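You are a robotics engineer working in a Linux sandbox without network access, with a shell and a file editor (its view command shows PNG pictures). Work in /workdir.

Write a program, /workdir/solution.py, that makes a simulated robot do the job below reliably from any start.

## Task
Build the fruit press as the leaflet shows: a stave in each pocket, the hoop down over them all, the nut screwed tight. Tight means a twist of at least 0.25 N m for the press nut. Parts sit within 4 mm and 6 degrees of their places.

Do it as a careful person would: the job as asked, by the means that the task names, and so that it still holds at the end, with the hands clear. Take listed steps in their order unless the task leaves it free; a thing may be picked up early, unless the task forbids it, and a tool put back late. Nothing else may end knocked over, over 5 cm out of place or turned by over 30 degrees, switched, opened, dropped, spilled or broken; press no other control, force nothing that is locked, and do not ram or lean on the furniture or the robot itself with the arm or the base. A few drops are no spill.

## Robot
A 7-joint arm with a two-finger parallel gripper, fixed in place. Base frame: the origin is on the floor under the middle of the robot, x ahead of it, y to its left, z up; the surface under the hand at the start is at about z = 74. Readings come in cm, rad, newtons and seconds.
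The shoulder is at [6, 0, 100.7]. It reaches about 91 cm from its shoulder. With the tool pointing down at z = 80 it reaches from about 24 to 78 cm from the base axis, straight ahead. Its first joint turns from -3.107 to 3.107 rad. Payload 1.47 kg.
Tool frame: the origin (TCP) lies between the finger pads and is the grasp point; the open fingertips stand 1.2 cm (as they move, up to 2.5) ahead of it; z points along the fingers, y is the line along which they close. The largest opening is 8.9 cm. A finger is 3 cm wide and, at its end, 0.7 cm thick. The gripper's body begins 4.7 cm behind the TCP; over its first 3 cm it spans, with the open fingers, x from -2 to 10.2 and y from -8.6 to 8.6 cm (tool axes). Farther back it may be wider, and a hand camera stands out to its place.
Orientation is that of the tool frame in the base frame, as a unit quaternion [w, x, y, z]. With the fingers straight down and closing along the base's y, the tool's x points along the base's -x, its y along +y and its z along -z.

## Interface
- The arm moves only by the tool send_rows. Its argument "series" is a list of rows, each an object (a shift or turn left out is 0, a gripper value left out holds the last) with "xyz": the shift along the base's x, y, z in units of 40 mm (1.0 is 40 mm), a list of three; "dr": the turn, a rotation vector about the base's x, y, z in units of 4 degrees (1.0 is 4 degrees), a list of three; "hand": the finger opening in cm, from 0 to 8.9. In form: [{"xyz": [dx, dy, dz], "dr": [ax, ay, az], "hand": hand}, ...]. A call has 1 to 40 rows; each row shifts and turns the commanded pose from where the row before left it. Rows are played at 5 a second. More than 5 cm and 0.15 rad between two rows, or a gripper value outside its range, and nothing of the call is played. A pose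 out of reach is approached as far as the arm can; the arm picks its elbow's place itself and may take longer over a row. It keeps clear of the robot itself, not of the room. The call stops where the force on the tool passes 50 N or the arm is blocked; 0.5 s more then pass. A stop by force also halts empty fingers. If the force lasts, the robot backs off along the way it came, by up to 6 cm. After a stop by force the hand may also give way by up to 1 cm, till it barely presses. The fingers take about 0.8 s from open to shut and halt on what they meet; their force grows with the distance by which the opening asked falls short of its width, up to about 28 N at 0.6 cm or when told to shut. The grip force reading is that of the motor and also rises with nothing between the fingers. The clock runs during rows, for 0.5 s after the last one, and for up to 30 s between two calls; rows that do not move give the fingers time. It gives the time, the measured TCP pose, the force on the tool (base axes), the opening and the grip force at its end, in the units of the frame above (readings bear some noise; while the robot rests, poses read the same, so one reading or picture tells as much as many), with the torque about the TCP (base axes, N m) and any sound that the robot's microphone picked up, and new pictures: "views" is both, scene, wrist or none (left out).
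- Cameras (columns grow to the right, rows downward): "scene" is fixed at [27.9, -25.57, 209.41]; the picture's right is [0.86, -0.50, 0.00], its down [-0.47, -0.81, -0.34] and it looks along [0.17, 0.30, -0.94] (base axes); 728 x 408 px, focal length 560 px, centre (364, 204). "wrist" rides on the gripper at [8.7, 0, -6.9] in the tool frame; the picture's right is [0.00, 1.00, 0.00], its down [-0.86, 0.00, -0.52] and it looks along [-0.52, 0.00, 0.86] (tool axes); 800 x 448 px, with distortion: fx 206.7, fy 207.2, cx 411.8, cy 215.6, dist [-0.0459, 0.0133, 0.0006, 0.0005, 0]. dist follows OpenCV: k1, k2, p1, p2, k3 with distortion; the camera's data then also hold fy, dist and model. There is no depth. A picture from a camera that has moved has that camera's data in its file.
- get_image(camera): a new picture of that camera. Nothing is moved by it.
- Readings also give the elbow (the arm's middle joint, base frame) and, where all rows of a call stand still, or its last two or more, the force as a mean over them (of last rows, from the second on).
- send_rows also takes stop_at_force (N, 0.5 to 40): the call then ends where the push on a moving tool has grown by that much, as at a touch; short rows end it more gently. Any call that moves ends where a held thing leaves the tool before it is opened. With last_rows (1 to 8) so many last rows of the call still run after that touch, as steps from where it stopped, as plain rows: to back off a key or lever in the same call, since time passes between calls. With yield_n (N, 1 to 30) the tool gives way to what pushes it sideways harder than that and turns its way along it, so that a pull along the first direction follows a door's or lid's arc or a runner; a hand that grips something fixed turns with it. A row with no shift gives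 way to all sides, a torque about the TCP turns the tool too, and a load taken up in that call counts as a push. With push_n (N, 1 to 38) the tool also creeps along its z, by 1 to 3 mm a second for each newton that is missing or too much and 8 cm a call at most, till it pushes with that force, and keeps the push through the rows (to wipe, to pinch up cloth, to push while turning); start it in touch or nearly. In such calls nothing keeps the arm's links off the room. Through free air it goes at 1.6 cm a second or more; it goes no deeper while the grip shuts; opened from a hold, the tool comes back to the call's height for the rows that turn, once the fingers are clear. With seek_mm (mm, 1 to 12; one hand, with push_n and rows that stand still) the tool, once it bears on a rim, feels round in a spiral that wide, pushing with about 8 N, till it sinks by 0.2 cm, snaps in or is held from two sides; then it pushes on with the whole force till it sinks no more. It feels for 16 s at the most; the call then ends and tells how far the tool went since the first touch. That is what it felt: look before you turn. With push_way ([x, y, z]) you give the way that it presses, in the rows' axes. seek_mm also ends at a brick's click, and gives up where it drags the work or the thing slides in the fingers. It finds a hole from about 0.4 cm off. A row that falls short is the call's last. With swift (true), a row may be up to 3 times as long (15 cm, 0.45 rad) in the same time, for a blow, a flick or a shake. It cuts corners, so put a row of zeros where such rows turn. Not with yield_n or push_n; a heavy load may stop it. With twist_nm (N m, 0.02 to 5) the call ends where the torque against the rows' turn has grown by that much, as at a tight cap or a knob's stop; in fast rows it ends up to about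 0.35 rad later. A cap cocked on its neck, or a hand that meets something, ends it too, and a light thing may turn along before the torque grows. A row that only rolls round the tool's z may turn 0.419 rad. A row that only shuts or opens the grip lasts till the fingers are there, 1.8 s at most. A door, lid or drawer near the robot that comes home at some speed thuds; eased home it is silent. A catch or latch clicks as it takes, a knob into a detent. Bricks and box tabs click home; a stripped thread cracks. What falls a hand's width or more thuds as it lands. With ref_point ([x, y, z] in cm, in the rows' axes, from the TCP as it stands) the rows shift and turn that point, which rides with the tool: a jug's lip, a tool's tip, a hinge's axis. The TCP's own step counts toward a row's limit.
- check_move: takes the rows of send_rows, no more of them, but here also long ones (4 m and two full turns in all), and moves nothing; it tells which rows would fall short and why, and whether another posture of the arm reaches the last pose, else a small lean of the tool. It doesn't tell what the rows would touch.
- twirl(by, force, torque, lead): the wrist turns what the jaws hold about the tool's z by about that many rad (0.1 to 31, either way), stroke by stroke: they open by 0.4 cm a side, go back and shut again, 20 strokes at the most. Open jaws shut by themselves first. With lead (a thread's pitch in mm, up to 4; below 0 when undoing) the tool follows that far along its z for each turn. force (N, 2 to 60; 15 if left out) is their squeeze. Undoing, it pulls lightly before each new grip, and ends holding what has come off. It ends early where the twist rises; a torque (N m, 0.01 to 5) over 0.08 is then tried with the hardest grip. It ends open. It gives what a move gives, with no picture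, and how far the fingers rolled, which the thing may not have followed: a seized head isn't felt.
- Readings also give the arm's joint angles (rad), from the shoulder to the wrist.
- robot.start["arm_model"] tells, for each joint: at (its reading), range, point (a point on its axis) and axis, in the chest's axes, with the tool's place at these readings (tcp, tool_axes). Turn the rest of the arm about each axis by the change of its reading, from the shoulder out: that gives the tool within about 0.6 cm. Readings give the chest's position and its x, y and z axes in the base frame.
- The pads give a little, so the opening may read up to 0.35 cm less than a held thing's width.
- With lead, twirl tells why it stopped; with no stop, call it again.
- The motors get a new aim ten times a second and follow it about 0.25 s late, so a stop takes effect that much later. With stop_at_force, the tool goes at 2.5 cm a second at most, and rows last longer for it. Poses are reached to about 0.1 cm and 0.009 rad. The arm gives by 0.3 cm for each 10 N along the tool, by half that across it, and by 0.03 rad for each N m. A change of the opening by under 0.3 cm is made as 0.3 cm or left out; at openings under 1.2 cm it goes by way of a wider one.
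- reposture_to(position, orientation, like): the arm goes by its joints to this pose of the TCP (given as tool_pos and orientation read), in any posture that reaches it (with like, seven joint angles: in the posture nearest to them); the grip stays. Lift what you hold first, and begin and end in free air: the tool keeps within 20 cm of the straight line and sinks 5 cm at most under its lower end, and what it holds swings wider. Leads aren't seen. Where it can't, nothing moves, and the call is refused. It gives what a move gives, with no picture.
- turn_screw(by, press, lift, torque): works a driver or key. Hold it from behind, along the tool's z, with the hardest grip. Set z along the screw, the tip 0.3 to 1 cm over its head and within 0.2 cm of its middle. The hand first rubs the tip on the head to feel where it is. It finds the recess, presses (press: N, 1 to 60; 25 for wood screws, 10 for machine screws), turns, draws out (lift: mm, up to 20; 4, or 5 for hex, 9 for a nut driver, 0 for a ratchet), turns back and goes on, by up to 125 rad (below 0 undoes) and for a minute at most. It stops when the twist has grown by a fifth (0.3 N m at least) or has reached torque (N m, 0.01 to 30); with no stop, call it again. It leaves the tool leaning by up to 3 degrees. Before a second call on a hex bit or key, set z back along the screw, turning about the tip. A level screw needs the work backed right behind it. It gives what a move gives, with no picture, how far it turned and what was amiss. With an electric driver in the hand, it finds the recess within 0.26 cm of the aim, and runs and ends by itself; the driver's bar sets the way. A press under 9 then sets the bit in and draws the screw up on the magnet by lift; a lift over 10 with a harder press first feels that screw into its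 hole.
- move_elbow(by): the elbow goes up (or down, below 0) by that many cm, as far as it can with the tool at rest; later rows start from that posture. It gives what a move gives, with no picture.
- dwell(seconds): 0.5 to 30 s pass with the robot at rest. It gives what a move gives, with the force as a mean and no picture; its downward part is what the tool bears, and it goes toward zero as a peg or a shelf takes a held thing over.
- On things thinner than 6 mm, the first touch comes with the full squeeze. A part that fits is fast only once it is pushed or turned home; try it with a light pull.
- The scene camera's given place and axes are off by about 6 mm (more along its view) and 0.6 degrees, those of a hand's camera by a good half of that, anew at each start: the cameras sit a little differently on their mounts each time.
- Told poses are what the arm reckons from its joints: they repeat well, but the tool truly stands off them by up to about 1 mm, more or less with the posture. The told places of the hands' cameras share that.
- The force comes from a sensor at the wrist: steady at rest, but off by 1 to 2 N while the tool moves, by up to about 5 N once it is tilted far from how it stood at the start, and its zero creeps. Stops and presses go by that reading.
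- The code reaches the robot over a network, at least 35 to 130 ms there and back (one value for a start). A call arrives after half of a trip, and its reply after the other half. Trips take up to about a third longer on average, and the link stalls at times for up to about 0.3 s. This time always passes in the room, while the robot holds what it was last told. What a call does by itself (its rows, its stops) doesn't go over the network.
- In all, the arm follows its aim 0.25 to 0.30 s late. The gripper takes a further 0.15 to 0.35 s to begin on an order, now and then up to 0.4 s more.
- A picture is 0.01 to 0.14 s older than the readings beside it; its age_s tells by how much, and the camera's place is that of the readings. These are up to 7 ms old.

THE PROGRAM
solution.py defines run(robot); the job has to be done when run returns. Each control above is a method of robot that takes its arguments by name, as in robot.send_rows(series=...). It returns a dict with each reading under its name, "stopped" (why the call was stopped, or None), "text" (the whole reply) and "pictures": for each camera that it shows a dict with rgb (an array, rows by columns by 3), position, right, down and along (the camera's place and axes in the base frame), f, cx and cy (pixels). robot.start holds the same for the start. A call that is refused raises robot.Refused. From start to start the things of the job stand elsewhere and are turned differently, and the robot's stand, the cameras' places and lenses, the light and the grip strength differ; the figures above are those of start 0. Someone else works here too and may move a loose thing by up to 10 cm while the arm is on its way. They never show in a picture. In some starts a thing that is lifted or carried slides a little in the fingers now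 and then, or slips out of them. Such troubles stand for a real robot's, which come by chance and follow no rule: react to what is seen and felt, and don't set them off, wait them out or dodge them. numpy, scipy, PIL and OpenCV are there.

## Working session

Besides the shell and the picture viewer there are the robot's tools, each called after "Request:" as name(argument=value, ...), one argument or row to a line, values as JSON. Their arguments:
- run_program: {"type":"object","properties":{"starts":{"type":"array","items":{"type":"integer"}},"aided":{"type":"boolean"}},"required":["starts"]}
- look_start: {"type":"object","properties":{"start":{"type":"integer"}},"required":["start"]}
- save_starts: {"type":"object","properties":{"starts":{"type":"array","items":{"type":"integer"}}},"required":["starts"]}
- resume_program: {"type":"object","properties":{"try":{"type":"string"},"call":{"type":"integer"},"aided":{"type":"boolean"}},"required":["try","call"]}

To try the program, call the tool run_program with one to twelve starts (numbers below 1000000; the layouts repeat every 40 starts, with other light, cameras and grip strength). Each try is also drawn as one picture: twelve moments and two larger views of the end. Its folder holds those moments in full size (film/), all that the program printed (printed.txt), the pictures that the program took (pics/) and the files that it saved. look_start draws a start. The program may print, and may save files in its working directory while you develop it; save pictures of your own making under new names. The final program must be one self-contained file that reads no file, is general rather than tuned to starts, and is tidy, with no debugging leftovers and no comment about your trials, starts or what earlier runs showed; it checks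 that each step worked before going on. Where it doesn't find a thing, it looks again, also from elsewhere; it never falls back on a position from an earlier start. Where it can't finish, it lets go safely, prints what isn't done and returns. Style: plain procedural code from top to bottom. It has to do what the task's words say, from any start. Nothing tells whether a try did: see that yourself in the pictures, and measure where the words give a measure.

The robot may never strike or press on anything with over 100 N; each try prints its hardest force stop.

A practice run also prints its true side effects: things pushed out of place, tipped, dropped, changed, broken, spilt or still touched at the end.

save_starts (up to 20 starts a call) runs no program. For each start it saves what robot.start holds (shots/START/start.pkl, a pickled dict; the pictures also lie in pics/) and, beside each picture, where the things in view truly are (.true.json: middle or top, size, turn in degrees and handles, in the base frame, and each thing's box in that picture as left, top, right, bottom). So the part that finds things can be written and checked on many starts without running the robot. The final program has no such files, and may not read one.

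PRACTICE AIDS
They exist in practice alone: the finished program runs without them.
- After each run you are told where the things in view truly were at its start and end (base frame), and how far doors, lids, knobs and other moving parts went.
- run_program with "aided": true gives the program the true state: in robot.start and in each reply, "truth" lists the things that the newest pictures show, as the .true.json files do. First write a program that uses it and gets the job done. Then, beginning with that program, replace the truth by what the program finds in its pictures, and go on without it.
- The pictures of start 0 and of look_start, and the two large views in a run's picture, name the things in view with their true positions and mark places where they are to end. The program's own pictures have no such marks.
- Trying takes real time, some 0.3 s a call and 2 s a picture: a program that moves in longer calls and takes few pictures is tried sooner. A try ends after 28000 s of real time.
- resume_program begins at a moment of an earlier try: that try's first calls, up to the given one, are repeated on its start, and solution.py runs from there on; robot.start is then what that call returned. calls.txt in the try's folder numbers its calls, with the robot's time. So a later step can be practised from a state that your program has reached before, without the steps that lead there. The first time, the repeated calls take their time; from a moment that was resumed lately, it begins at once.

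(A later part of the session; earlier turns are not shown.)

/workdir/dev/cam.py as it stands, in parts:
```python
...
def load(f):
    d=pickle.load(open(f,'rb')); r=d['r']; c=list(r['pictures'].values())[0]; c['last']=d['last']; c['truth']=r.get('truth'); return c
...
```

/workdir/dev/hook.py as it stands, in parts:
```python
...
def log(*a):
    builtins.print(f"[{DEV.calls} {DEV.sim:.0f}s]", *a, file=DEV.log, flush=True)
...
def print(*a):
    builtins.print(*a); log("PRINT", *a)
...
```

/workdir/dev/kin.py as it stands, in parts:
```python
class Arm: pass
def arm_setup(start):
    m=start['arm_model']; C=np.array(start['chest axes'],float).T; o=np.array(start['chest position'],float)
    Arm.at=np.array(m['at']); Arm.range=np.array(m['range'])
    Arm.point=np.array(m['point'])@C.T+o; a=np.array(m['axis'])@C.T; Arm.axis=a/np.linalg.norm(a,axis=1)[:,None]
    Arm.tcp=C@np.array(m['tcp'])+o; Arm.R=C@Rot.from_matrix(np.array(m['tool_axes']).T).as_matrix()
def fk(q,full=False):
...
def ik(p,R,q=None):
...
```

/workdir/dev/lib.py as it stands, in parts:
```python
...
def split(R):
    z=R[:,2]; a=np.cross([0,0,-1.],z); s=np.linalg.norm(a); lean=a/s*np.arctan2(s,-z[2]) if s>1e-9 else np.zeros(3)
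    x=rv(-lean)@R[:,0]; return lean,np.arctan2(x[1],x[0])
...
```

```bash
cd /workdir; cat src/f_handle.py src/z_run.py
```

```text
# ---------------------------------------------------------------- taking a part

def easiest(grip, goals):
    """The goals for a part in this grip that the arm can reach and rise from, the easiest first."""
    tools = np.array(goals) @ grip.tool
    costs = strain(tools) + strain(pose(8 * UP) @ tools)
    return [goals[index] for index in np.argsort(costs) if costs[index] < np.inf]


def has_room(heights, tool, width):
    """Whether the hand, from a little open to shut on a part of this width, keeps above the heights."""
    return dip(heights, tool, hand_skin(width, min(width + 1.6, 8.9))) < -0.04


def free_spots(name):
    """Flat places on and between the boards with room to set a part down and take it afresh, the nearest first."""
    thing, heights = things[name], terrain(without=name)
    boards = np.vstack([apply(things[board].pose, things[board].kind.edges[:, :3]) for board in ("rack", "tray")])
    hull = cv2.convexHull(boards[:, :2].astype(np.float32))
    footprint = skin_of([ring(0, max(np.hypot(*thing.kind.skin.T[:2]).max() + 0.7, 3), 0, 0.1)], 0.5)
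    places = [arm.shoulder * (1, 1, 0) + reach * heading(angle) for reach in np.arange(36, 71, 1.5) for angle in np.arange(-1.8, 1.8, 0.03)]
    spots = []
    for place in sorted(places, key=lambda place: np.linalg.norm(place - thing.pose[:3, 3])):
        if cv2.pointPolygonTest(hull, place[:2].tolist(), True) > 3 and all(np.hypot(*(place - spot)[:2]) > 4 for spot in spots):
            under = heights[cells(footprint + place)]
            if np.ptp(under) < 0.3 and under.max() < BOARD + 0.3:
                spots.append(place + UP * under.max())
    return spots[:14]


def handy_grips(kind, place, heights):
    """The grips for which arm and hand have room at a part's pose, the best first, each with the frame that it counts from."""
    choices = [(place @ twin, grip) for twin in [np.eye(4)] + kind.twins for grip in kind.grips]
    tools = np.array([frame @ grip.tool for frame, grip in choices])
    costs = (strain(tools) + strain(tools @ pose(-7 * UP))) / 2 + [grip.cost for _, grip in choices]
    costs += sum(1.0 / (1 + np.linalg.norm(tools - failed, axis=(1, 2))) for failed in arm.failed_grips)
    for index in np.argsort(costs)[:np.isfinite(costs).sum()]:
        if has_room(heights, tools[index], choices[index][1].width):
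            yield choices[index]


def set_down_goals(kind, grip, attitude_there, spots, heights):
    """Poses at the spots, in one attitude but any turn, at which the hand can let go of a part."""
    rest = resting(kind, attitude_there, 0)
    goals = easiest(grip, [pose(spot) @ turn @ rest for spot in spots for turn in spins(12)]) if spots else []
    return [goal for goal in goals[:60] if has_room(heights, goal @ grip.tool, grip.width)]


def plan_to_stand(kind, place, spots, heights):
    """A grip and a free spot to stand a part upright. A squat part may be let go leaning, as it rights itself."""
    for frame, grip in handy_grips(kind, place, heights):
        ease = np.clip(grip.pitch, -0.35, 0.35) if kind in (NUT, SPACER) and abs(grip.pitch) > 0.8 else 0
        if grip.tool[2, 2] < 0.1 and abs(grip.tool[2, 1]) < 0.1:
            for goal in set_down_goals(kind, grip, pose(axes=rot(-ease * grip.tool[:3, 1])), spots, heights):
                return frame, grip, goal, False


def plan(name, seat):
    """Choose a grip and where to take the part: to its seat if it can, else upright to a free spot, else to where it can be stood up.

    Returns the part's pose as the grip counts it, the grip, the goal, and whether that is the seat.
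    """
    kind, place, heights = things[name].kind, things[name].pose, terrain(0.25, without=name)
    for frame, grip in handy_grips(kind, place, heights):
        if grip.seats:
            for goal in easiest(grip, [things["pan"].pose @ seat @ turn for turn in kind.alike]):
                return frame, grip, goal, True
    spots = free_spots(name)
    choice = plan_to_stand(kind, place, spots, heights)
    if choice:
        return choice
    for frame, grip in islice(handy_grips(kind, place, heights), 3):
        goals = set_down_goals(kind, grip, pose(axes=frame[:3, :3]), spots, heights)
        for goal in sorted(goals, key=lambda goal: goal[:3, 2] @ heading(bearing(goal[:3, 3])))[:8]:
            if plan_to_stand(kind, goal, spots, heights):
                return frame, grip, goal, False
    raise Trouble("no grip reaches it")


def take(name, frame, grip):
    """Pick a part up, after a last look at it."""
    thing = things[name]
    travel(frame @ grip.tool @ pose(-7 * UP), hand=min(grip.width + 1.6, 8.9))
    view, others = snap(), around(frame, name)
    if abs(frame[2, 2]) > 0.9999:
        frame, _ = fit(thing.kind, frame, [view], (*LEVEL[:5], 0.004), others, reaches=(5, 4, 3, 2, 1.5))
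    else:
        frame, _ = fit(thing.kind, frame, thing.views + [view], LOOSE, others, reaches=(3, 2, 1.5, 1.5))
    if agreement(thing.kind, frame, [view], others) < 0.5 * thing.kind.clear:
        raise Trouble("it is no longer where it was")
    thing.pose, tool = frame, frame @ grip.tool
    arm.failed_grips.append(tool)
    go(tool @ pose(-3 * UP))
    if feel(tool, 6, 0.3) and apart(arm.tool, tool) > 0.3:
        raise Trouble("the fingers met something on the way to it")
    go(tool)
    settle(tool)
    set_hand(0)
    if abs(arm.opening - grip.width) > 0.5:
        raise Trouble("the fingers missed it")
    error = inverse(tool) @ arm.tool
    in_hand = inverse(grip.tool @ pose(error[:3, 3] * (1, 0, 1), rot(turn_of(error) * (0, 1, 0))))
    arm.held = Bag(name=name, kind=thing.kind, pose=in_hand, width=arm.opening)
    del things[name]
    go(shifted(arm.aim, UP * (2.2 if thing.kind is STAVE else 1.2)), step=0.7)
    arm.failed_grips.pop()


def tool_for(goal):
    return goal @ inverse(arm.held.pose)


def held_height():
    return (arm.tool @ arm.held.pose)[2, 3]


def measure_held(view):
    """Fit how the part sits between the pads, which leave it free to slide and to turn about the closing line."""
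    held = arm.held
    pads = view.tool @ pose((0, 0, fingertip(held.width) - 0.8))
    kind, doubt = held.kind, (0.3, 0.05, 0.3, 0.02, 0.05, 0.08 if held.kind is HOOP else 0.02)
    if kind is STAVE:
        kind, doubt = HELD_STAVE, (0.2, 0.03, 0.15, 0.01, 0.02, 0.003)
    start = view.tool @ held.pose
    frame, mark = fit(kind, start, [view], doubt, around(start), reaches=(5, 4, 3, 2), about=pads)
    if mark < 0.8 * kind.clear:
        for slide in np.ndindex(3, 3, 3):
            x, z, pitch = (np.array(slide) - 1) * (0.4, 0.4, 0.12)
            moved = pads @ pose((x, 0, z), rot((0, pitch, 0))) @ inverse(pads) @ start
            other, other_mark = fit(kind, moved, [view], doubt, around(start), reaches=(6, 4, 3, 2, 2), about=pads)
            if other_mark > mark + 0.05:
                frame, mark = other, other_mark
    held.pose = inverse(view.tool) @ frame


def let_go(spare, rise):
    """Open the fingers a little and rise clear of the part."""
    width, arm.held = arm.opening, None
    set_hand(min(width + spare, 8.9))
    go(shifted(arm.aim, rise * UP), step=1.0)


def set_down(goal):
    """Stand the held part on a free spot."""
    name, kind = arm.held.name, arm.held.kind
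    travel(tool_for(shifted(goal, 1.5 * UP)))
    go(tool_for(shifted(goal, 0.7 * UP)))
    feel(tool_for(shifted(goal, -0.4 * UP)), 3, 0.1)
    let_go(1.6, 3)
    if tilt_of(goal) < 0.4:
        goal = pose(goal[:3, 3], rot(UP * azimuth(goal[:3, 0])))
    things[name] = Bag(kind=kind, pose=goal, fitted=False, views=[])


# ---------------------------------------------------------------- putting a part in its place

def move_pan(frame):
    """Note a new pose of the pan and of all that sits in it."""
    change = frame @ inverse(things["pan"].pose)
    for name, thing in things.items():
        if name == "pan" or thing.fitted:
            thing.pose = change @ thing.pose


def pan_is_there(view):
    pan = things["pan"].pose
    frame, mark = fit(PAN, pan, [view], (0.1, 0.1, 0.005, 0.0005, 0.0005, 0.01), around(pan, "pan"), reaches=(4, 3, 2, 1.5))
    if mark > 0.55 * PAN.clear:
        move_pan(frame)
    return mark > 0.55 * PAN.clear


def refind_pan():
    centre = things["pan"].pose[:3, 3]
    views = glance(centre + 4 * UP, 36)
    frame, _ = refine("pan", PAN, things["pan"].pose, views)
    if agreement(PAN, frame, views, around(frame, "pan")) < 0.6 * PAN.clear:
        frame = locate("pan", PAN, views, centre, 16)
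    if frame is None:
        raise Trouble("the pan is no longer to be seen")
    move_pan(frame)
    views = [look(frame[:3, 3] + 4 * UP, 28, turn, 0.3) for turn in (-1.5, 0, 1.5)]
    move_pan(face_spout(fit(PAN, frame, views, LEVEL, around(frame, "pan"))[0], views))


def way_round(start, end):
    """Waypoints for a stave that keep it outside the pan on its way to the end."""
    centre = things["pan"].pose[:3, 3] * (1, 1, 0)
    (first, distance), (last, radius) = ((azimuth(each[:3, 3] - centre), np.hypot(*(each[:3, 3] - centre)[:2])) for each in (start, end))
    sweep = wrap(last - first)
    sweep = np.sign(sweep) * max(0, abs(sweep) - np.arccos(min(1, radius / distance)))
    angles = last - np.linspace(sweep, 0, int(abs(sweep) / 0.5) + 2)
    return [pose(centre + radius * heading(angle) + UP * end[2, 3], end[:3, :3]) for angle in angles]


def hover(seat, above):
    """Carry the held part to a pose given from its seat, and look at how it and the pan stand."""
    for _ in range(3):
        goal = things["pan"].pose @ above @ seat
        way = way_round(arm.tool @ arm.held.pose, goal) if arm.held.kind is STAVE else [goal]
        travel(*[tool_for(each) for each in way])
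        view = snap()
        if pan_is_there(view):
            measure_held(view)
            return
        refind_pan()
    raise Trouble("the pan does not stay in its place")


def insert(goal, mouth, entry, offsets):
    """Lower the held part until it is `entry` cm into an opening at the height `mouth`, trying beside it where it lands on the edge."""
    for offset in offsets:
        aim = shifted(goal, offset + UP * (mouth - goal[2, 3]))
        above = tool_for(shifted(aim, 0.45 * UP))
        go(shifted(arm.aim, UP * max(0, above[2, 3] - arm.aim[2, 3])), above, step=1.5)
        settle(above, arm.held.pose[:3, 3])
        feel(tool_for(shifted(aim, -UP * (entry + 0.15))), 4, 0.12)
        if held_height() < mouth - entry:
            return
    go(shifted(arm.aim, UP))
    raise Trouble("it does not go in")


def lower(height):
    """Slide the entered part on down to a height, as far as it goes without force."""
    for _ in range(2):
        if not feel(shifted(arm.aim, UP * (height - held_height())), 5, 0.25) or held_height() < height + 0.3:
            return


def spiral(step):
    return [np.zeros(3)] + [turns * step * heading(2 * np.pi * k / count) for turns, count in ((1, 6), (2, 10)) for k in range(count)]


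def touch_stave(name, seat):
    """Press lightly on a stave's top with the shut fingers, and note whether it stands in its pocket."""
    goal, shut = things["pan"].pose @ seat, fingertip(0)
    top = pose(goal[:3, 3] + UP * (7.6 + shut), arm.aim[:3, :3])
    go(shifted(top, 1.9 * UP), hand=0)
    play([arm.aim])
    touched = feel(shifted(top, -0.5 * UP), 4, 0.25)
    if touched and arm.tool[2, 3] > top[2, 3] + 0.3:
        feel(shifted(top, -0.5 * UP), 10, 0.15)
    proud = arm.tool[2, 3] - top[2, 3]
    go(shifted(top, 2.5 * UP))
    if not touched:
        raise Trouble("it is not in its pocket")
    things[name] = Bag(kind=STAVE, pose=shifted(goal, UP * proud * (proud > 0.3)), fitted=proud <= 0.3, views=[])
    if proud > 0.3:
        raise Trouble("it stands proud of its pocket")


def put_stave(seat):
    name, outward = arm.held.name, seat[:3, 3] * (1, 1, 0) / 5.2
    hover(seat, pose(5.3 * outward + 2.4 * UP))
    goal = things["pan"].pose @ seat
    outward = things["pan"].pose[:3, :3] @ outward
    along = np.cross(UP, outward)
    go(tool_for(shifted(goal, 2.4 * UP + 5.3 * outward)), tool_for(shifted(goal, 2.4 * UP)), step=1.2)
    insert(goal, goal[2, 3] + 1.7, 0.4, [a * along + b * outward for b in (0, 0.2, -0.2) for a in (0, 0.14, -0.14, 0.28, -0.28)])
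    lower(goal[2, 3] + 0.05)
    let_go(0.6, 3.8)
    touch_stave(name, seat)


def see_seated(name, kind, seat):
    """Look whether a part that was just let go sits in its place, and note where it is."""
    goal = things["pan"].pose @ seat
    view, others = snap(), around(goal)
    doubt = (0.08, 0.08, 0.5, 0.02, 0.02, 0.1)
    fits = [fit(kind, shifted(goal, UP * lift), [view], doubt, others) for lift in np.arange(0, SPINDLE_TOP - seat[2, 3], 0.6)]
    frame, mark = max(fits, key=lambda entry: entry[1] + 0.05 * (apart(entry[0], goal) < 0.35))
    if mark < 0.5 * kind.clear:
        raise Trouble("it is not on the press")
    good = apart(frame, goal) < 0.35
    things[name] = Bag(kind=kind, pose=goal if good else frame, fitted=good, views=[])
    if not good:
        raise Trouble("it has not slid down")


def put_hoop(seat):
    hover(seat, pose(UP * (SPINDLE_TOP + 0.9 - seat[2, 3])))
    goal = things["pan"].pose @ seat
    go(tool_for(shifted(goal, UP * (held_height() - goal[2, 3]))))
    insert(goal, goal[2, 3] + 1.6, 0.6, spiral(0.2))
    lower(goal[2, 3])
    let_go(1.0, 5)
    see_seated("hoop", HOOP, seat)


def thread_on(seat, entry):
    """Lower the held part over the spindle's tip."""
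    for _ in range(3):
        hover(seat, pose(UP * (SPINDLE_TOP + 0.9 - seat[2, 3])))
        insert(things["pan"].pose @ seat, TABLE + SPINDLE_TOP, entry, spiral(0.15))
        if pan_is_there(snap()):
            return
        go(shifted(arm.aim, 2 * UP))
    raise Trouble("the pan does not stay in its place")


def put_on_spindle(seat):
    """Take a part down the spindle as far as the hand has room; from there it slides."""
    name, kind = arm.held.name, arm.held.kind
    thread_on(seat, 0.8)
    goal = things["pan"].pose @ seat
    room = dip(terrain(), tool_for(goal), hand_skin(arm.opening, arm.opening + 0.9))
    lower(goal[2, 3] + max(0.05, min(room + 0.3, SPINDLE_TOP - seat[2, 3] - 1)))
    let_go(0.9, 5)
    see_seated(name, kind, seat)


# ---------------------------------------------------------------- screwing the nut down

LAST_ROLL = -1.7        # the wrist's roll at the end of a stroke
TIGHT = 0.55            # N m: the twist asked for, with a margin


def nut_tool(roll, tips):
    """The tool over the spindle with its fingertips at a height."""
    centre = things["pan"].pose[:3, 3]
    return pose((*centre[:2], tips + fingertip(3.0)), attitude(bearing(centre) + roll))


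def turned(angle):
    """The commanded pose turned about the upright axis of the held nut."""
    axis = pose((arm.aim @ arm.held.pose)[:3, 3])
    return axis @ spin(angle) @ inverse(axis) @ arm.aim


def stroke():
    """Turn the nut clockwise as far as the wrist goes, pressing lightly. True where the twist has begun to rise."""
    sweep = LAST_ROLL - lean_and_roll(arm.aim)[1]
    return play([turned(angle) for angle in np.linspace(0, sweep, int(abs(sweep) / 0.14) + 2)[1:]], push_n=5, twist_nm=0.2)


def regrip():
    """Let go of the nut, look how its wings stand, turn the wrist back and grip it across them again."""
    arm.held = None
    set_hand(4.3)
    go(nut_tool(lean_and_roll(arm.aim)[1], TABLE + SPINDLE_TOP + 2.8))
    view, top = snap(), things["pan"].pose @ pose((0, 0, SPINDLE_TOP - 1))
    guesses = [shifted(top @ turn, UP * lift) for turn in spins(36)[:18] for lift in (-0.4, 0.2)]
    guess = max(guesses, key=lambda frame: agreement(NUT, frame, [view]))
    nut, mark = fit(NUT, guess, [view], (0.05, 0.05, 0.5, 0.01, 0.01, 0.2))
    if mark < 0.5 * NUT.clear:
        raise Trouble("it is not on the spindle")
    roll = LAST_ROLL + 0.8 + (azimuth(nut[:3, 0]) - bearing(nut[:3, 3]) - LAST_ROLL - 0.8) % np.pi
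    tool = nut_tool(roll, TABLE + SPINDLE_TOP - 0.8)
    go(shifted(tool, 3.6 * UP))
    if feel(tool, 6, 0.4) and apart(arm.tool, tool) > 0.5:
        return False
    settle(tool)
    set_hand(0)
    if abs(arm.opening - 3.0) < 0.4:
        arm.held = Bag(name="nut", kind=NUT, pose=inverse(arm.tool) @ pose(nut[:3, 3], rot(UP * azimuth(tool[:3, 0]))), width=arm.opening)
    return arm.held is not None


def tighten():
    """Turn on in small steps until the wrist feels the nut's twist. False where it does not come."""
    while lean_and_roll(arm.aim)[1] > LAST_ROLL - 0.2:
        play([turned(-0.05)] * 3)
        if arm.torque[2] > TIGHT:
            return True
    return False


def put_nut(seat):
    thread_on(seat, 0.3)
    for count in range(30):
        if arm.held and stroke() and tighten():
            let_go(1.3, 5)
            things["nut"] = Bag(kind=NUT, pose=things["pan"].pose @ seat, fitted=True, views=[])
            return
        if count == 2 and arm.held and not feel(shifted(arm.aim, 0.9 * UP), 3, 0.1):
            raise Trouble("the thread has not caught")
        regrip()
    raise Trouble("it does not screw down")

# ---------------------------------------------------------------- the job

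def next_stave():
    """The loose stave nearest to the pan; where none is known, one that has still to be found."""
    loose = [name for name, thing in things.items() if thing.kind is STAVE and not thing.fitted]
    if loose:
        return min(loose, key=lambda name: apart(things[name].pose, things["pan"].pose))
    return next(name for name in (f"stave {number}" for number in range(10)) if name not in things)


def withdraw():
    """After a mishap, let go of what is not held fast and rise."""
    if not arm.held:
        play([arm.aim], min(arm.opening + 1.0, 8.9))
    play([shifted(arm.aim, UP * lift) for lift in (1, 2, 4, 6, 6)])


def install(name, kind, seat, put):
    """Bring one part to its seat (a pose in the pan's frame), starting over after a mishap."""
    last_seen, sure = things["pan"].pose[:3, 3], True
    arm.failed_grips = []
    for _ in range(9):
        try:
            if not arm.held:
                if name in things:
                    last_seen = middle_of(kind, things[name].pose)
                if not (name in things and ((sure and things[name].views) or inspect(name, kind, things[name].pose))):
                    find(name, kind, last_seen)
                frame, grip, goal, to_seat = plan(name, seat)
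                take(name, frame, grip)
                if not to_seat:
                    set_down(goal)
                    continue
                place = inverse(things["pan"].pose) @ goal
            put(place)
            return
        except Trouble as trouble:
            print(f"{name}: {trouble}")
            last_seen, sure = arm.tool[:3, 3], False
            withdraw()
    raise Trouble(f"the {name} is not in its place")


def run(robot):
    try:
        wake(robot)
        survey()
        install("strainer", STRAINER, pose((0, 0, 3.4)), put_on_spindle)
        install("plate", PLATE, pose((0, 0, 4.8)), put_on_spindle)
        for turn in spins(10):
            install(next_stave(), STAVE, turn @ pose((5.2, 0, 3.4)), put_stave)
        install("hoop", HOOP, pose((0, 0, 9.4)), put_hoop)
        install("spacer", SPACER, pose((0, 0, 9.0)), put_on_spindle)
        install("washer", WASHER, pose((0, 0, 12.2)), put_on_spindle)
        pan = things["pan"].pose
        install("nut", NUT, spin(bearing(pan[:3, 3]) + 1.5 - azimuth(pan[:3, 0])) @ pose((0, 0, 13.0)), put_nut)
        go(shifted(arm.aim, 8 * UP))
        print("The press is built.")
    except Trouble as trouble:
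        print(f"Not done: {trouble}")
```

```bash
cd /workdir; cat src/c_vision.py; cat dev/hook.py; cat dev/build.sh; cat dev/rep.py; cat dev/lg.sh; cat dev/t.py; cat dev/state.py; cat dev/run_elbow.py
```

```text
# ---------------------------------------------------------------- seeing

def project(camera, points):
    """Pixels (columns, rows) of points; what is behind the camera lands outside the picture."""
    local = apply(inverse(camera).astype(points.dtype), points)
    depth = np.maximum(local[..., 2], 0.01)
    x, y = np.clip(local[..., 0] / depth, -3, 3), np.clip(local[..., 1] / depth, -3, 3)
    k1, k2, p1, p2 = eye.dist[:4]
    r2 = x * x + y * y
    scale = 1 + r2 * (k1 + k2 * r2) + 2 * p1 * y + 2 * p2 * x
    return np.stack([eye.f * (x * scale + p2 * r2) + eye.cx, eye.fy * (y * scale + p1 * r2) + eye.cy], -1)


def sample(image, pixels):
    pixels = pixels.astype(np.float32, copy=False)
    return cv2.remap(image, pixels, None, cv2.INTER_LINEAR)


def edge_field(image, blur):
    """Direction of the edge at each pixel as a doubled angle, of length near 1 on a clear edge."""
    gx, gy = cv2.Scharr(image, -1, 1, 0) / 32, cv2.Scharr(image, -1, 0, 1) / 32
    tensor = np.dstack([(gx * gx - gy * gy).sum(2), 2 * (gx * gy).sum(2), (gx * gx + gy * gy).sum(2)])
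    tensor = cv2.GaussianBlur(tensor, (0, 0), blur)
    return tensor[..., :2] / (tensor[..., 2:] + 4 * np.percentile(tensor[..., 2], 30) + 6)


def make_view(rgb, tool, opening):
    image = cv2.GaussianBlur(rgb.astype(np.float32), (0, 0), 0.7)
    return Bag(image=image, tool=tool, hand=hand_solids(opening), held=None,
               fine=edge_field(image, 0.7), coarse=edge_field(image, 1.6))


def facing(kind, viewer):
    """The edges and outlines that a part turns toward a viewer (all in the part's frame)."""
    edges = [kind.edges]
    for solid in kind.solids:
        if solid.round and np.hypot(*viewer[:2]) > solid.outer + 1 and solid.high - solid.low > 0.7:
            for side in (1, -1):
                angle = azimuth(viewer) + side * np.arccos(solid.outer / np.hypot(*viewer[:2]))
                foot = solid.outer * heading(angle)
                edges.append(line(foot + UP * solid.low, foot + UP * solid.high))
    edges = np.vstack(edges)
    return edges[~blocked(kind.solids, edges[:, :3], viewer)]


def outline(kind, frame, view, others=()):
    """Those of a part's edges that neither the hand nor other things hide in a view."""
    camera = view.tool @ eye.mount
    edges = facing(kind, apply(inverse(frame), camera[:3, 3]))
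    points = apply(frame, edges[:, :3])
    pixels = project(camera, points)
    rows, columns = view.image.shape[:2]
    seen = (pixels > 6).all(1) & (pixels[:, 0] < columns - 6) & (pixels[:, 1] < rows - 65)
    screens = [(view.hand, view.tool)] + [(other.kind.solids, other.pose) for other in others]
    if view.held and view.held.kind.solids is not kind.solids:
        screens.append((view.held.kind.solids, view.tool @ view.held.pose))
    for solids, place in screens:
        back = inverse(place)
        seen &= ~blocked(solids, apply(back, points), apply(back, camera[:3, 3]))
    return edges[seen]


def traced(camera, edges):
    """Pixels of the edge points and the edges' normals in the picture."""
    pixels = project(camera, edges[:, :3])
    along = project(camera, edges[:, :3] + 0.02 * edges[:, 3:]) - pixels
    along /= np.linalg.norm(along, axis=1, keepdims=True) + 1e-9
    return pixels, np.c_[-along[:, 1], along[:, 0]]


def doubled(normals):
    return np.c_[normals[:, 0] ** 2 - normals[:, 1] ** 2, 2 * normals[:, 0] * normals[:, 1]].astype(np.float32)


def edge_offsets(image, pixels, normals, reach):
    """How far along its normal the nearest clear edge lies from each pixel, and how clear it is."""
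    steps = np.arange(-2 * round(reach) - 3, 2 * round(reach) + 4) / 2
    spots = pixels[:, None] + steps[:, None] * normals[:, None]
    along = np.c_[normals[:, 1], -normals[:, 0]][:, None]
    profile = sum(sample(image, spots + k * along) for k in (-1.2, 0, 1.2)) / 3
    slope = np.linalg.norm(profile[:, 2:] - profile[:, :-2], axis=2)
    before, at, after = slope[:, :-2], slope[:, 1:-1], slope[:, 2:]
    steps = steps[2:-2]
    merit = ((at >= before) & (at > after)) * at / (at + 15) * np.exp(-(steps / reach) ** 2)
    best = np.arange(len(pixels)), merit.argmax(1)
    before, at, after = before[best], at[best], after[best]
    fraction = np.clip(0.5 * (after - before) / (2 * at - before - after + 1e-6), -0.5, 0.5)
    return steps[best[1]] + fraction / 2, (merit[best] > 0) * at ** 2 / (at ** 2 + 36)


def agreement(kind, frame, views, others=()):
    """From 0 to 1: how well the pictures show the part's edges at this pose."""
    marks = []
    for view in views:
        edges = outline(kind, frame, view, others)
        if len(edges):
            pixels, normals = traced(view.tool @ eye.mount, carried(frame, edges))
            marks.append((sample(view.fine, pixels[None])[0] * doubled(normals)).sum(1))
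    return sum(m.sum() for m in marks) / (sum(len(m) for m in marks) + 5)


def fit(kind, start, views, doubt, others=(), reaches=(4, 3, 2, 2, 1.5, 1.5), about=None, mount_doubt=None):
    """Move a pose until the part's edges lie on those in the pictures.

    doubt: how far off the start may be (three cm, three rad) in the frame `about`, by default the
    base's axes at the part's middle. With mount_doubt the camera's place on the hand is fitted too.
    """
    about = pose(apply(start, kind.middle)) if about is None else about
    pivot, axes = about[:3, 3], about[:3, :3]
    frame, total = start, np.zeros(12)
    prior = np.diag(1 / np.r_[doubt, np.full(6, 1e-6) if mount_doubt is None else mount_doubt] ** 2)
    for reach in reaches:
        normal, pull = prior.copy(), -prior @ total
        for view in views:
            camera = view.tool @ eye.mount
            edges = carried(frame, outline(kind, frame, view, others))
            if len(edges) < 4:
                continue
            points = edges[:, :3]
            pixels, normals = traced(camera, edges)
            offset, clear = edge_offsets(view.image, pixels, normals, reach)
            gain = ((project(camera, points + 0.01 * np.eye(3)[:, None]) - pixels) * normals).sum(2).T / 0.01
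            rows = np.c_[gain @ axes, np.cross(points - pivot, gain) @ axes,
                         -gain @ camera[:3, :3], -np.cross(points - camera[:3, 3], gain) @ camera[:3, :3]]
            weight = clear / (1 + (offset / (0.45 * reach)) ** 2)
            normal += rows.T @ (weight[:, None] * rows)
            pull += rows.T @ (weight * offset)
        step = np.linalg.solve(normal, pull)
        total += step
        frame = pose(pivot + axes @ step[:3], rot(axes @ step[3:6])) @ pose(-pivot) @ frame
        pivot = pivot + axes @ step[:3]
        if mount_doubt is not None:
            eye.mount = eye.mount @ pose(step[6:9], rot(step[9:]))
    return frame, agreement(kind, frame, views, others)


def scan(kind, rests, views, centre, radius, cell=0.35):
    """Poses of a part near a place, the likeliest first; rests are its poses over the origin."""
    steps = (np.arange(28) - 13.5) * cell
    grid = np.stack(np.meshgrid(steps, steps, 0), -1).reshape(-1, 3).astype(np.float32)
    size = 28 * cell
    count = int(np.ceil(2 * radius / size))
    tiles = [np.array([i - (count - 1) / 2, j - (count - 1) / 2, 0]) * size for i, j in np.ndindex(count, count)]
    found = []
    for tile in [tile for tile in tiles if np.linalg.norm(tile) < radius + size / 4]:
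        for rest in rests:
            frame = shifted(rest, tile + centre * (1, 1, 0))
            total, points = np.zeros(len(grid)), 5
            for view in views:
                camera = view.tool @ eye.mount
                edges = facing(kind, apply(inverse(frame), camera[:3, 3]))
                edges = carried(frame, edges[np.linspace(0, len(edges) - 1, min(48, len(edges))).astype(int)])
                field = sample(view.coarse, project(camera, edges[:, None, :3].astype(np.float32) + grid))
                total += np.einsum("pgk,pk->g", field, doubled(traced(camera, edges)[1]))
                points += len(edges)
            found.append((total.max() / points, shifted(frame, grid[total.argmax()])))
    return [frame for _, frame in sorted(found, key=lambda entry: -entry[0])]


# ================= development hook (not part of the final program)
import pickle, time, builtins, json
DEV = Bag(n=0, truth=None, log=open("log.txt", "w"), t0=time.time(), sim=0, calls=0)
np.set_printoptions(precision=2, suppress=True, linewidth=200)
def log(*a):
    builtins.print(f"[{DEV.calls} {DEV.sim:.0f}s]", *a, file=DEV.log, flush=True)
def ypr(f): return np.r_[f[:3, 3], np.degrees(azimuth(f[:3, 0])), np.degrees(tilt_of(f))].round(2)
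class Spy:
    def __init__(s, robot): s._r = robot; s.start = robot.start; s.Refused = robot.Refused
    def __getattr__(s, name):
        f = getattr(s._r, name)
        def call(**kw):
            r = f(**kw); DEV.calls += 1; DEV.sim = r.get("time_s", DEV.sim)
            if name == "get_image":
                DEV.truth = r.get("truth")
                rec = dict(rgb=r["pictures"]["wrist"]["rgb"], tool=arm.tool, opening=arm.opening, truth=DEV.truth, eye=dict(vars(eye)), shoulder=arm.shoulder,
                           things={k: t.pose for k, t in things.items()}, held=arm.held and (arm.held.name, arm.held.pose), call=DEV.calls)
                pickle.dump(rec, open(f"v{DEV.n:03d}.pkl", "wb")); log("pic", DEV.n); DEV.n += 1
            elif "tool_pos" in r:
                heard = [l for l in r["text"].split("\n") if "heard" in l]
                log(" ", name, len(kw.get("series", [])), {k: v for k, v in kw.items() if k not in ("series", "like", "position", "orientation")} or "", r["tool_pos"], "F", r["force"], "T", r["wrist_torque"], "w", r["gripper_width"], "J", np.round(r["joint angles"], 1), (r["stopped"] or "")[:60], *heard)
            return r
        return call
def print(*a):
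    builtins.print(*a); log("PRINT", *a)
_fit = fit
KINDS = {id(v): k for k, v in list(globals().items()) if isinstance(v, Bag) and hasattr(v, "solids")}
def fit(kind, start, views, *a, **k):
    f, m = _fit(kind, start, views, *a, **k)
    log("    fit", KINDS.get(id(kind)), len(views), ypr(start), "->", ypr(f), round(float(m), 2)); return f, m
_run = run
def run(robot):
    try: _run(Spy(robot))
    except Exception:
        import traceback; print(traceback.format_exc()[-400:])
    builtins.print("sim", DEV.sim, "calls", DEV.calls, "pics", DEV.n, "real", round(time.time() - DEV.t0))
#!/bin/bash
# build.sh [extra files...]: concatenates the sources, extras and the dev hook
cd /workdir; cat src/[a-z]_*.py "$@" dev/hook.py > solution.py; python3 -c "import ast;ast.parse(open('solution.py').read())"
# rep.py rundirs: short report of each try
import sys,re,os
for d in sys.argv[1:]:
    L=open(d+'/log.txt').read().split('\n'); P=open(d+'/printed.txt').read().strip().split('\n')
    seq=''
    for l in L:
        if "{'stop_at_force': 4}" in l: seq+='x' if 'stopped' in l else 'i'
        elif "{'stop_at_force': 5}" in l: seq+='S' if 'stopped' in l else 'L'
        elif "{'stop_at_force': 10}" in l: seq+='!'
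        elif "push_n" in l: seq+='T' if 'stopped' in l else 't'
        elif 'PRINT' in l: seq+='[P%s]'%l[1:].split()[0]
        elif 'heard' in l: seq+='<%s>'%l.split('heard')[1].strip(': ')[:8]
        elif re.search(r'fit PAN 1',l) and seq[-1:] not in ('i',' '): seq+=' '
    print('==',os.path.basename(d),seq); print('   '+' | '.join(P)[:600])
#!/bin/bash
# lg.sh run pattern before after [count] [width] ; J=1 keeps the joints
if [ -z "$J" ]; then X='s/ J \[[^]]*\]//'; else X='s/ T \[[^]]*\]//'; fi
grep -m${5:-1} -B$3 -A$4 -E "$2" runs/$1/log.txt | sed -E "s/ +/ /g; s/send_rows/sr/; s/\{.stop_at_force.: ([0-9.]+)\}/f\1/; $X; s/\[ /[/g; s/ \]/]/g; s/stopped in row ([0-9]+): the force.*/STOP\1/" | cut -c1-${6:-150}
import sys,glob,pickle,time,numpy as np,cv2
sys.path.insert(0,'/workdir/dev')
import cam as C
exec("".join(open(f).read() for f in sorted(glob.glob("/workdir/src/[a-z]_*.py"))),globals())
np.set_printoptions(precision=3,suppress=True,linewidth=170)
def qpose(r):
    q=r['orientation']; return pose(r['tool_pos'],Rotation.from_quat([q[1],q[2],q[3],q[0]]).as_matrix())
def oldview(f):
    c=C.load(f); v=make_view(c['rgb'],qpose(c['last']),c['last']['gripper_width']); v.rgb=c['rgb']; v.truth=c['truth']
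    eye.f,eye.fy,eye.cx,eye.cy,eye.dist=c['f'],c['fy'],c['cx'],c['cy'],[float(x) for x in c['dist']]
    return v
NOM=pose((8.69,0,-6.95),Rotation.from_matrix(np.array([[0,1,0],[-0.856,0,-0.517],[-0.517,0,0.856]]).T).as_matrix())
x4=np.load('/workdir/dev/cal4.npy'); M4=NOM@pose(x4[:3],rot(-x4[3:6]))
def over(v,items,centre,half,size=400,gam=1.3,others=(),txt=''):
    cam=v.tool@eye.mount; u=project(cam,np.array(centre,float)); d=max(3,apply(inverse(cam),np.array(centre,float))[2]); s=size/(2*half*eye.f/d)
    M=np.array([[s,0,size/2-s*u[0]],[0,s,size/2-s*u[1]]])
    im=cv2.warpAffine(np.ascontiguousarray(v.rgb[:,:,::-1]),M,(size,size),flags=cv2.INTER_CUBIC); im=(255*(im/255.)**(1/gam)).astype(np.uint8)
    for kind,fr in items:
        P=apply(fr,outline(kind,fr,v,others)[:,:3]) if hasattr(kind,'solids') else apply(fr,kind[:,:3])
        for p in project(cam,P)*s+M[:,2]: cv2.circle(im,(int(round(p[0]*4)),int(round(p[1]*4))),4,(0,255,0),-1,cv2.LINE_AA,2)
    if txt: cv2.putText(im,txt,(3,14),0,0.5,(0,255,255),1)
    return im
def ypr(f): return np.r_[f[:3,3],np.degrees(azimuth(f[:3,0])),np.degrees(tilt_of(f))].round(2)
def groupfit(kind,groups,frame,V,others=(),reach=1.5,its=6):
    "groups: name->(fn(a,b)->edges,a,b); fits a,b of each with the pose fixed"
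    out={}
    for name,(fn,*x) in groups.items():
        x=np.array(x,float)
        for it in range(its):
            A=np.eye(len(x))*4.; b=np.zeros(len(x)); cl=[]; rs=[]
            for i,v in enumerate(V):
                fr=frame[i] if isinstance(frame,list) else frame
                cam=v.tool@eye.mount; E=fn(*x)
                k2=Bag(solids=kind.solids,edges=np.c_[E]); vis=outline(k2,fr,v,others); m=(np.abs(E[:,None,:]-vis[None]).sum(2)<1e-9).any(1) if len(vis) else np.zeros(len(E),bool)
                if m.sum()<3: continue
                px,n=traced(cam,carried(fr,E[m])); off,c=edge_offsets(v.image,px,n,reach)
                J=[]
                for k in range(len(x)):
                    E2=fn(*(x+1e-3*np.eye(len(x))[k])); J.append(((project(cam,apply(fr,E2[m,:3]))-px)*n).sum(1)/1e-3 if len(E2)==len(E) else 0*off)
                J=np.array(J).T; w=c/(1+(off/0.7)**2); A+=J.T@(w[:,None]*J); b+=J.T@(w*off); cl.append(c); rs.append(off[c>0.5])
            x+=np.linalg.solve(A,b)
        rs=np.concatenate(rs); out[name]=x; print(name,x,'clear',np.concatenate(cl).mean().round(2),'mad',np.median(np.abs(rs)).round(2),len(rs))
    return out
KN={'pan':PAN,'rack':RACK,'tray':TRAY,**PARTS}
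def kindof(n): return STAVE if n.startswith('stave') else KN[n]
def rec(d,i,restore=True):
    r=pickle.load(open(f'{d}/v{i:03d}.pkl','rb')); vars(eye).update(r['eye']); arm.shoulder=r['shoulder']
    v=make_view(r['rgb'],r['tool'],r['opening']); v.rgb=r['rgb']; v.truth=r['truth']; v.call=r['call']
    if r['held']: v.held=Bag(name=r['held'][0],kind=kindof(r['held'][0]),pose=r['held'][1],width=r['opening'])
    if restore:
        things.clear()
        for n,p in r['things'].items(): things[n]=Bag(kind=kindof(n),pose=p,fitted=False,views=[])
    return v
def why(name):
    thing=things[name]; kind=thing.kind; heights=terrain(0.25,without=name)
    frames=[thing.pose]+[thing.pose@t for t in kind.twins]; ch=[(f,g) for f in frames for g in kind.grips]
    tools=np.array([f@g.tool for f,g in ch]); c=strain(tools)+strain(tools@pose(-7*UP)); ok=np.where(c<np.inf)[0]
    sk={w:hand_skin(w,min(w+1.6,8.9)) for w in {g.width for g in kind.grips}}
    d=np.array([dip(heights,tools[i],sk[ch[i][1].width]) for i in ok]); print(name,len(ch),len(ok),'clear',(d<-0.04).sum(),np.sort(d)[:3],sorted({(ch[i][1].width,round(np.degrees(ch[i][1].pitch))) for i in ok[d<-0.04]}),len(free_spots(name)))
    return ch,ok[d<-0.04],sk,heights
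# state.py run index -> dev/_state.py with the pickled state of that picture
import sys,pickle
r=pickle.load(open(f'/workdir/runs/{sys.argv[1]}/v{int(sys.argv[2]):03d}.pkl','rb')); r.pop('rgb'); r.pop('truth')
print(r['call'],list(r['things']),r['held'] and r['held'][0])
open('/workdir/dev/_state.py','w').write("\nSTATE=%r\n"%pickle.dumps(r))
def run(robot):
    wake(robot)
    def st(tag,r): log(tag,np.round(r["joint angles"],2),r["elbow"],r["tool_pos"],r["time_s"],r["text"].split("\n")[0][:150]); note(r); arm.aim=arm.tool
    P=np.array([40,-31,78.])
    for rep in range(2):
        for d,t,p in ((24, -2.2, 0), (24, -1.57, -0.4), (24, 0, 0.54), (24, 1.57, -0.4), (24, 2.0, 0), (30, 0, 0.54)):
            things["pan"]=Bag(kind=PAN,pose=pose((40,-31,74)),fitted=False)
            globals()["snap"]=lambda:None
            look(P,d,t,p)
            if rep==0: st("elbow",robot.move_elbow(by=10))
            else:
                x,y,z,w=Rotation.from_matrix(arm.tool[:3,:3]).as_quat().tolist(); j=robot.send_rows(series=[{}])["joint angles"]
                st("repost",robot.reposture_to(position=arm.tool[:3,3].tolist(),orientation=[w,x,y,z],like=[bearing(arm.tool[:3,3]),j[1],0,j[3],0,j[5],j[6]]))
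        for place in ((43,0,76),(42,-62,76),(30,40,76),(75,10,76),(28,-45,76)):
            look(np.array(place,float),25,0,0.4)
            if rep==0: st("elbow",robot.move_elbow(by=10))
    for r in (68,69,70,70.5,71,71.5,72):
        for z in (94,):
            goal=pose(arm.shoulder*(1,1,0)+r*heading(-0.9)+UP*z,attitude(-0.9+1.57))
            try: go(goal); go(goal)
            except Trouble as e: log("short")
            log("reach",r,z,(arm.tool-goal)[:3,3],np.degrees(tilt_of(arm.tool)))
```

```bash
cd /workdir; ls; ls runs 2>/dev/null | tail -20; ls dev; ls shots | head -50 | tr '\n' ' '
```

```text
dev
pics
runs
shots
solution.py
src
start0
011_start4
012_start4
013_start4
014_start14
014_start2
014_start30
014_start33
014_start6
014_start9
015_start14
015_start2
015_start9
016_start9
017_start21
017_start3
017_start30
017_start4
017_start6
017_start8
018_start30
M4.npy
_state.py
ba.py
base.py
build.sh
cal4.npy
cam.py
cmp.py
hook.py
kin.py
lg.sh
lib.py
mot.py
rep.py
run_elbow.py
run_nut.py
run_survey.py
sheet0.png
sheet1.png
sheet2.png
sheet3.png
sheet4.png
state.py
t.py
tab.py
v.png
v2.png
0 1 10 11 12 13 14 15 16 17 18 19 2 20 21 22 23 24 25 26 27 28 29 3 30 31 32 33 34 35 36 37 38 39 4 5 6 7 8 9 
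```

```bash
cd /workdir; python3 - <<'E'
import re
for r in ('017_start21','017_start3','017_start4'):
    out=[];last=None
    for l in open(f'runs/{r}/log.txt'):
        m=re.search(r'^\[(\d+).*J \[([^\]]*)\]',l)
        if m:
            j=[float(x) for x in m.group(2).split()]
            if last is None or abs(j[2]-last)>=0.3: out.append(f"{m.group(1)}:{j[1]:.1f}/{j[2]:.1f}"); last=j[2]
    print(r,' '.join(out)[:1500])
E
python3 dev/rep.py runs/017_*; grep -E "repost|elbow" runs/018_start30/log.txt | grep -v "  move_elbow\|  reposture" | cut -c1-170 | tail -8
```

```text
017_start21 1:-0.6/-0.6 2:-0.3/-0.1 23:0.4/-0.4 25:0.4/-1.1 27:0.4/-0.4 50:0.6/-0.9 52:0.6/0.3 62:-0.3/0.6 79:-0.5/0.3 160:-0.5/0.6 173:-0.7/0.3 259:-0.4/0.6 286:0.0/0.3 335:-0.3/0.0 348:0.6/0.4 358:-0.1/0.8 368:-0.3/1.7 370:-0.3/2.1 380:-0.7/1.2 390:-0.7/2.0 392:-1.1/1.7 399:-1.1/1.4
017_start3 1:0.0/-0.1 3:-0.7/0.2 5:-0.3/0.5 7:0.0/0.2 11:0.0/0.8 13:-0.2/0.4 17:-1.5/0.9 21:-1.1/1.3 23:0.6/0.8 25:0.3/0.4 27:0.6/0.8 40:-0.4/1.1 50:-1.0/2.1 52:-1.5/1.6
017_start4 1:-0.8/-0.7 2:-0.3/0.0 5:0.0/0.7 11:0.5/1.1 13:0.6/1.6 15:0.6/2.4 23:0.3/2.7 35:0.5/2.2 37:0.5/1.0 39:0.2/0.6 41:0.4/0.9 51:0.3/1.3 63:0.1/2.3 68:0.0/2.7 77:0.4/1.9 90:0.3/2.4 92:0.2/3.1 109:-0.2/2.6 110:-0.6/1.5 112:-0.9/1.9 115:-1.6/1.3
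== 017_start21  iL iL xxxxxxxxxxxxxxx[P130] xxiLx iLx iLx iLx iLx iLx iLx xiLx iSSx iLx iL iS[P397] iL[P426][P431][P436][P441][P446][P451][P456][P461][P466][P468]
   stave 2: it does not go in | washer: the arm fell short | nut: the arm fell short | nut: the arm fell short | nut: the arm fell short | nut: the arm fell short | nut: the arm fell short | nut: the arm fell short | nut: the arm fell short | nut: the arm fell short | nut: the arm fell short | Not done: the nut is not in its place | sim 958.0 calls 468 pics 73 real 975
== 017_start3  iL[P52][P57][P62][P67][P72][P77][P82][P87][P92][P94]
   plate: the arm fell short | plate: the arm fell short | plate: the arm fell short | plate: the arm fell short | plate: the arm fell short | plate: the arm fell short | plate: the arm fell short | plate: the arm fell short | plate: the arm fell short | Not done: the plate is not in its place | sim 247.6 calls 94 pics 26 real 356
== 017_start30  [P23]
   Not done: the arm fell short | sim 99.5 calls 23 pics 10 real 197
== 017_start4  iL[P59] iSS[P88][P92][P95][P98][P101][P104][P107][P115][P117]
   strainer: it has not slid down | strainer: it has not slid down | strainer: the arm fell short | strainer: the arm fell short | strainer: the arm fell short | strainer: the arm fell short | strainer: the arm fell short | strainer: the arm fell short | strainer: the arm fell short | Not done: the strainer is not in its place | sim 295.2 calls 117 pics 32 real 408
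== 017_start6  iL iL[P247]
   Not done: the stave 2 is not in its place | sim 530.1 calls 247 pics 55 real 571
== 017_start8  iL[P59] iLL[P84] iLL[P109] iLL[P136] iL[P161] iL[P189] iLL[P216] iL[P240] iLL[P265][P267]
   strainer: it has not slid down | strainer: it has not slid down | strainer: it has not slid down | strainer: it has not slid down | strainer: it has not slid down | strainer: it has not slid down | strainer: it has not slid down | strainer: it has not slid down | strainer: it has not slid down | Not done: the strainer is not in its place | sim 590.1 calls 267 pics 72 real 656
[22 69s] elbow [ 0.22  0.52 -0.09  1.65  0.08  0.58 -0.05] [24.72, 3.59, 123.61] [73.56, 9.75, 90.99] 68.6 time_s: 68.6
[24 76s] elbow [-0.35 -0.12 -0.78  2.47 -0.22  0.37  0.16] [4.91, -3.48, 130.2] [27.26, -43.58, 91.08] 76.1 time_s: 76.1
[27 84s] repost [-0.67 -0.04 -0.14  2.24 -0.01  0.94  2.14] [8.6, -2.99, 130.21] [36.2, -31.75, 91.6] 84.0 time_s: 84.0
[30 89s] repost [-1.25  0.18  0.16  2.06  0.4   1.06  1.01] [10.21, -9.7, 128.5] [34.1, -37.58, 88.93] 89.4 time_s: 89.4
[33 97s] repost [-0.83 -0.34  0.11  2.78  0.14  0.16 -0.1 ] [3.12, 4.0, 130.1] [37.31, -28.61, 91.64] 96.8 time_s: 96.8
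[36 105s] repost [-0.19  0.19 -0.21  2.05 -0.38  1.08 -1.02] [16.19, -3.11, 128.5] [45.96, -24.47, 89.05] 104.6 time_s: 104.6
[39 110s] repost [-0.37 -0.02 -0.29  2.22 -0.01  0.94 -1.91] [9.61, -3.02, 130.12] [41.25, -27.22, 91.48] 109.5 time_s: 109.5
[42 117s] repost [-0.7  -0.48 -0.04  2.7  -0.05  0.39  0.04] [-1.0, 5.7, 129.1] [37.24, -28.5, 97.55] 117.2 time_s: 117.2
```

View /workdir/start0/pics/000_scene.png

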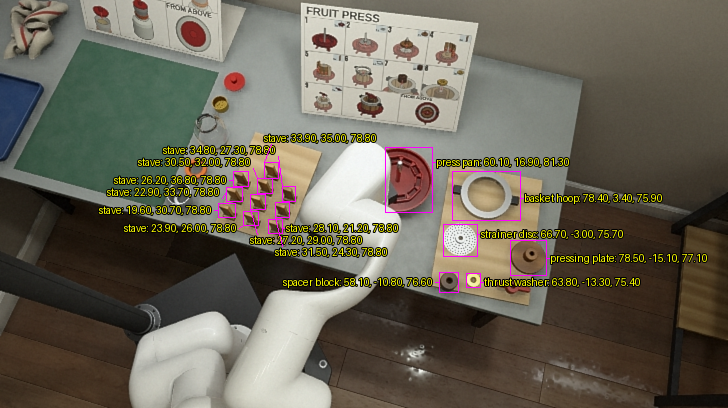

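```bash
cd /workdir; cat dev/kin.py | head -50; grep -h "reposture_to" runs/018_start30/log.txt | head -3 | cut -c1-250
```

```text
class Arm: pass
def arm_setup(start):
    m=start['arm_model']; C=np.array(start['chest axes'],float).T; o=np.array(start['chest position'],float)
    Arm.at=np.array(m['at']); Arm.range=np.array(m['range'])
    Arm.point=np.array(m['point'])@C.T+o; a=np.array(m['axis'])@C.T; Arm.axis=a/np.linalg.norm(a,axis=1)[:,None]
    Arm.tcp=C@np.array(m['tcp'])+o; Arm.R=C@Rot.from_matrix(np.array(m['tool_axes']).T).as_matrix()
def fk(q,full=False):
    R=np.eye(3); t=np.zeros(3); P=[]; A=[]
    Q=Rot.from_rotvec(Arm.axis*(np.asarray(q)-Arm.at)[:,None]).as_matrix()
    for i in range(7):
        P.append(R@Arm.point[i]+t); A.append(R@Arm.axis[i])
        t=t+R@(Arm.point[i]-Q[i]@Arm.point[i]); R=R@Q[i]
    p=R@Arm.tcp+t
    if full: return p,R@Arm.R,np.array(P),np.array(A)
    return p,R@Arm.R
def ik(p,R,q=None):
    if q is None:
        az=np.arctan2(p[1],p[0]-6); 
        q=np.array([az,0.3,0,1.6,0,1.2,(az-np.arctan2(R[1,0],R[0,0])+np.pi)%(2*np.pi)-np.pi])
    q=np.array(q,float)
    for it in range(80):
        p1,R1,P,A=fk(q,True)
        e=np.r_[p-p1,20*Rot.from_matrix(R@R1.T).as_rotvec()]
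        if np.linalg.norm(e)<0.01 and it>8: break
        J=np.vstack([np.cross(A,p1-P).T,20*A.T])
        Ji=J.T@np.linalg.inv(J@J.T+1.0*np.eye(6))
        g=np.zeros(7); g[2]=-0.5*q[2]
        d=Ji@e+(g-np.linalg.pinv(J)@(J@g))*(it<30)
        q=np.clip(q+d/max(1,np.abs(d).max()/0.3),Arm.range[:,0]+0.03,Arm.range[:,1]-0.03)
    return q,np.linalg.norm(e)
def repo(p,R):
    q,e=ik(np.array(p,float),R)
    r=upd(S.robot.reposture_to(position=[float(x) for x in p],orientation=Rquat(R),like=q.tolist()))
    print('repo',np.round(p,2),round(e,2),q.round(2),'->',S.p,'err',np.round(np.degrees(Rot.from_matrix(S.R@R.T).as_rotvec()),2),r['stopped'],r['joint angles'],r['time_s'])
    return r
[2 4s]   reposture_to 0  [37.34, -21.41, 110.01] F [-0.2, 0.4, 0.0] T [-0.05, -0.03, 0.0] w 8.88 J [-0.6 -0.3 -0.   2.  -0.   1.5  0. ] 
[27 84s]   reposture_to 0  [36.2, -31.75, 91.6] F [0.1, 0.4, 0.5] T [-0.06, 0.02, 0.0] w 8.88 J [-0.7 -0.  -0.1  2.2 -0.   0.9  2.1] 
[30 89s]   reposture_to 0  [34.1, -37.58, 88.93] F [-0.4, -0.1, 0.1] T [0.0, -0.04, -0.01] w 8.88 J [-1.2  0.2  0.2  2.1  0.4  1.1  1. ] 
```

```bash
cd /workdir; cat > /tmp/dv.py <<'E'
import re,pickle,numpy as np
from scipy.spatial.transform import Rotation as Rot
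exec(open('dev/kin.py').read().split('def repo')[0])
np.set_printoptions(precision=2,suppress=True,linewidth=170)
rows=[]
for r,s in (('017_start21',21),('017_start4',4),('017_start3',3),('017_start6',6)):
    arm_setup(pickle.load(open(f'shots/{s}/start.pkl','rb')))
    last=None
    for l in open(f'runs/{r}/log.txt'):
        m=re.search(r'J \[([^\]]*)\]',l)
        if not m: continue
        j=np.array([float(x) for x in m.group(1).split()])
        if abs(j[2])<0.45 or (last is not None and np.abs(j-last).max()<0.3): continue
        last=j
        p,R=fk(j); q,e=ik(p,R,np.r_[np.arctan2(p[1],p[0]-6),j[1],0,j[3],0,j[5],j[6]])
        d=np.array([fk(j+t*(q-j))[0]-p for t in np.linspace(0,1,11)])
        rows.append((abs(j[2]),abs(j[1]),np.hypot(*d.T[:2]).max(),-d[:,2].min(),e))
rows=np.array(rows)
for lo,hi in ((0.45,0.7),(0.7,1.0),(1.0,1.4),(1.4,2),(2,4)):
    m=rows[(rows[:,0]>=lo)&(rows[:,0]<hi)]; print(lo,hi,len(m),'lat med/max',np.median(m[:,2]).round(1),m[:,2].max().round(1),'sink',np.median(m[:,3]).round(1),m[:,3].max().round(1))
print(Arm.range)
E
python3 /tmp/dv.py
```

```text
0.45 0.7 23 lat med/max 0.1 1.3 sink 0.0 1.7
0.7 1.0 23 lat med/max 0.9 3.1 sink 1.5 3.1
1.0 1.4 18 lat med/max 1.3 27.4 sink 1.5 5.3
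1.4 2 46 lat med/max 8.6 33.8 sink 0.0 11.5
2 4 48 lat med/max 4.2 15.0 sink 0.0 22.4
[[-3.05  3.05]
 [-2.02  2.06]
 [-3.05  3.05]
 [-0.05  3.16]
 [-3.05  3.05]
 [-1.66  3.11]
 [-3.05  3.05]]
```

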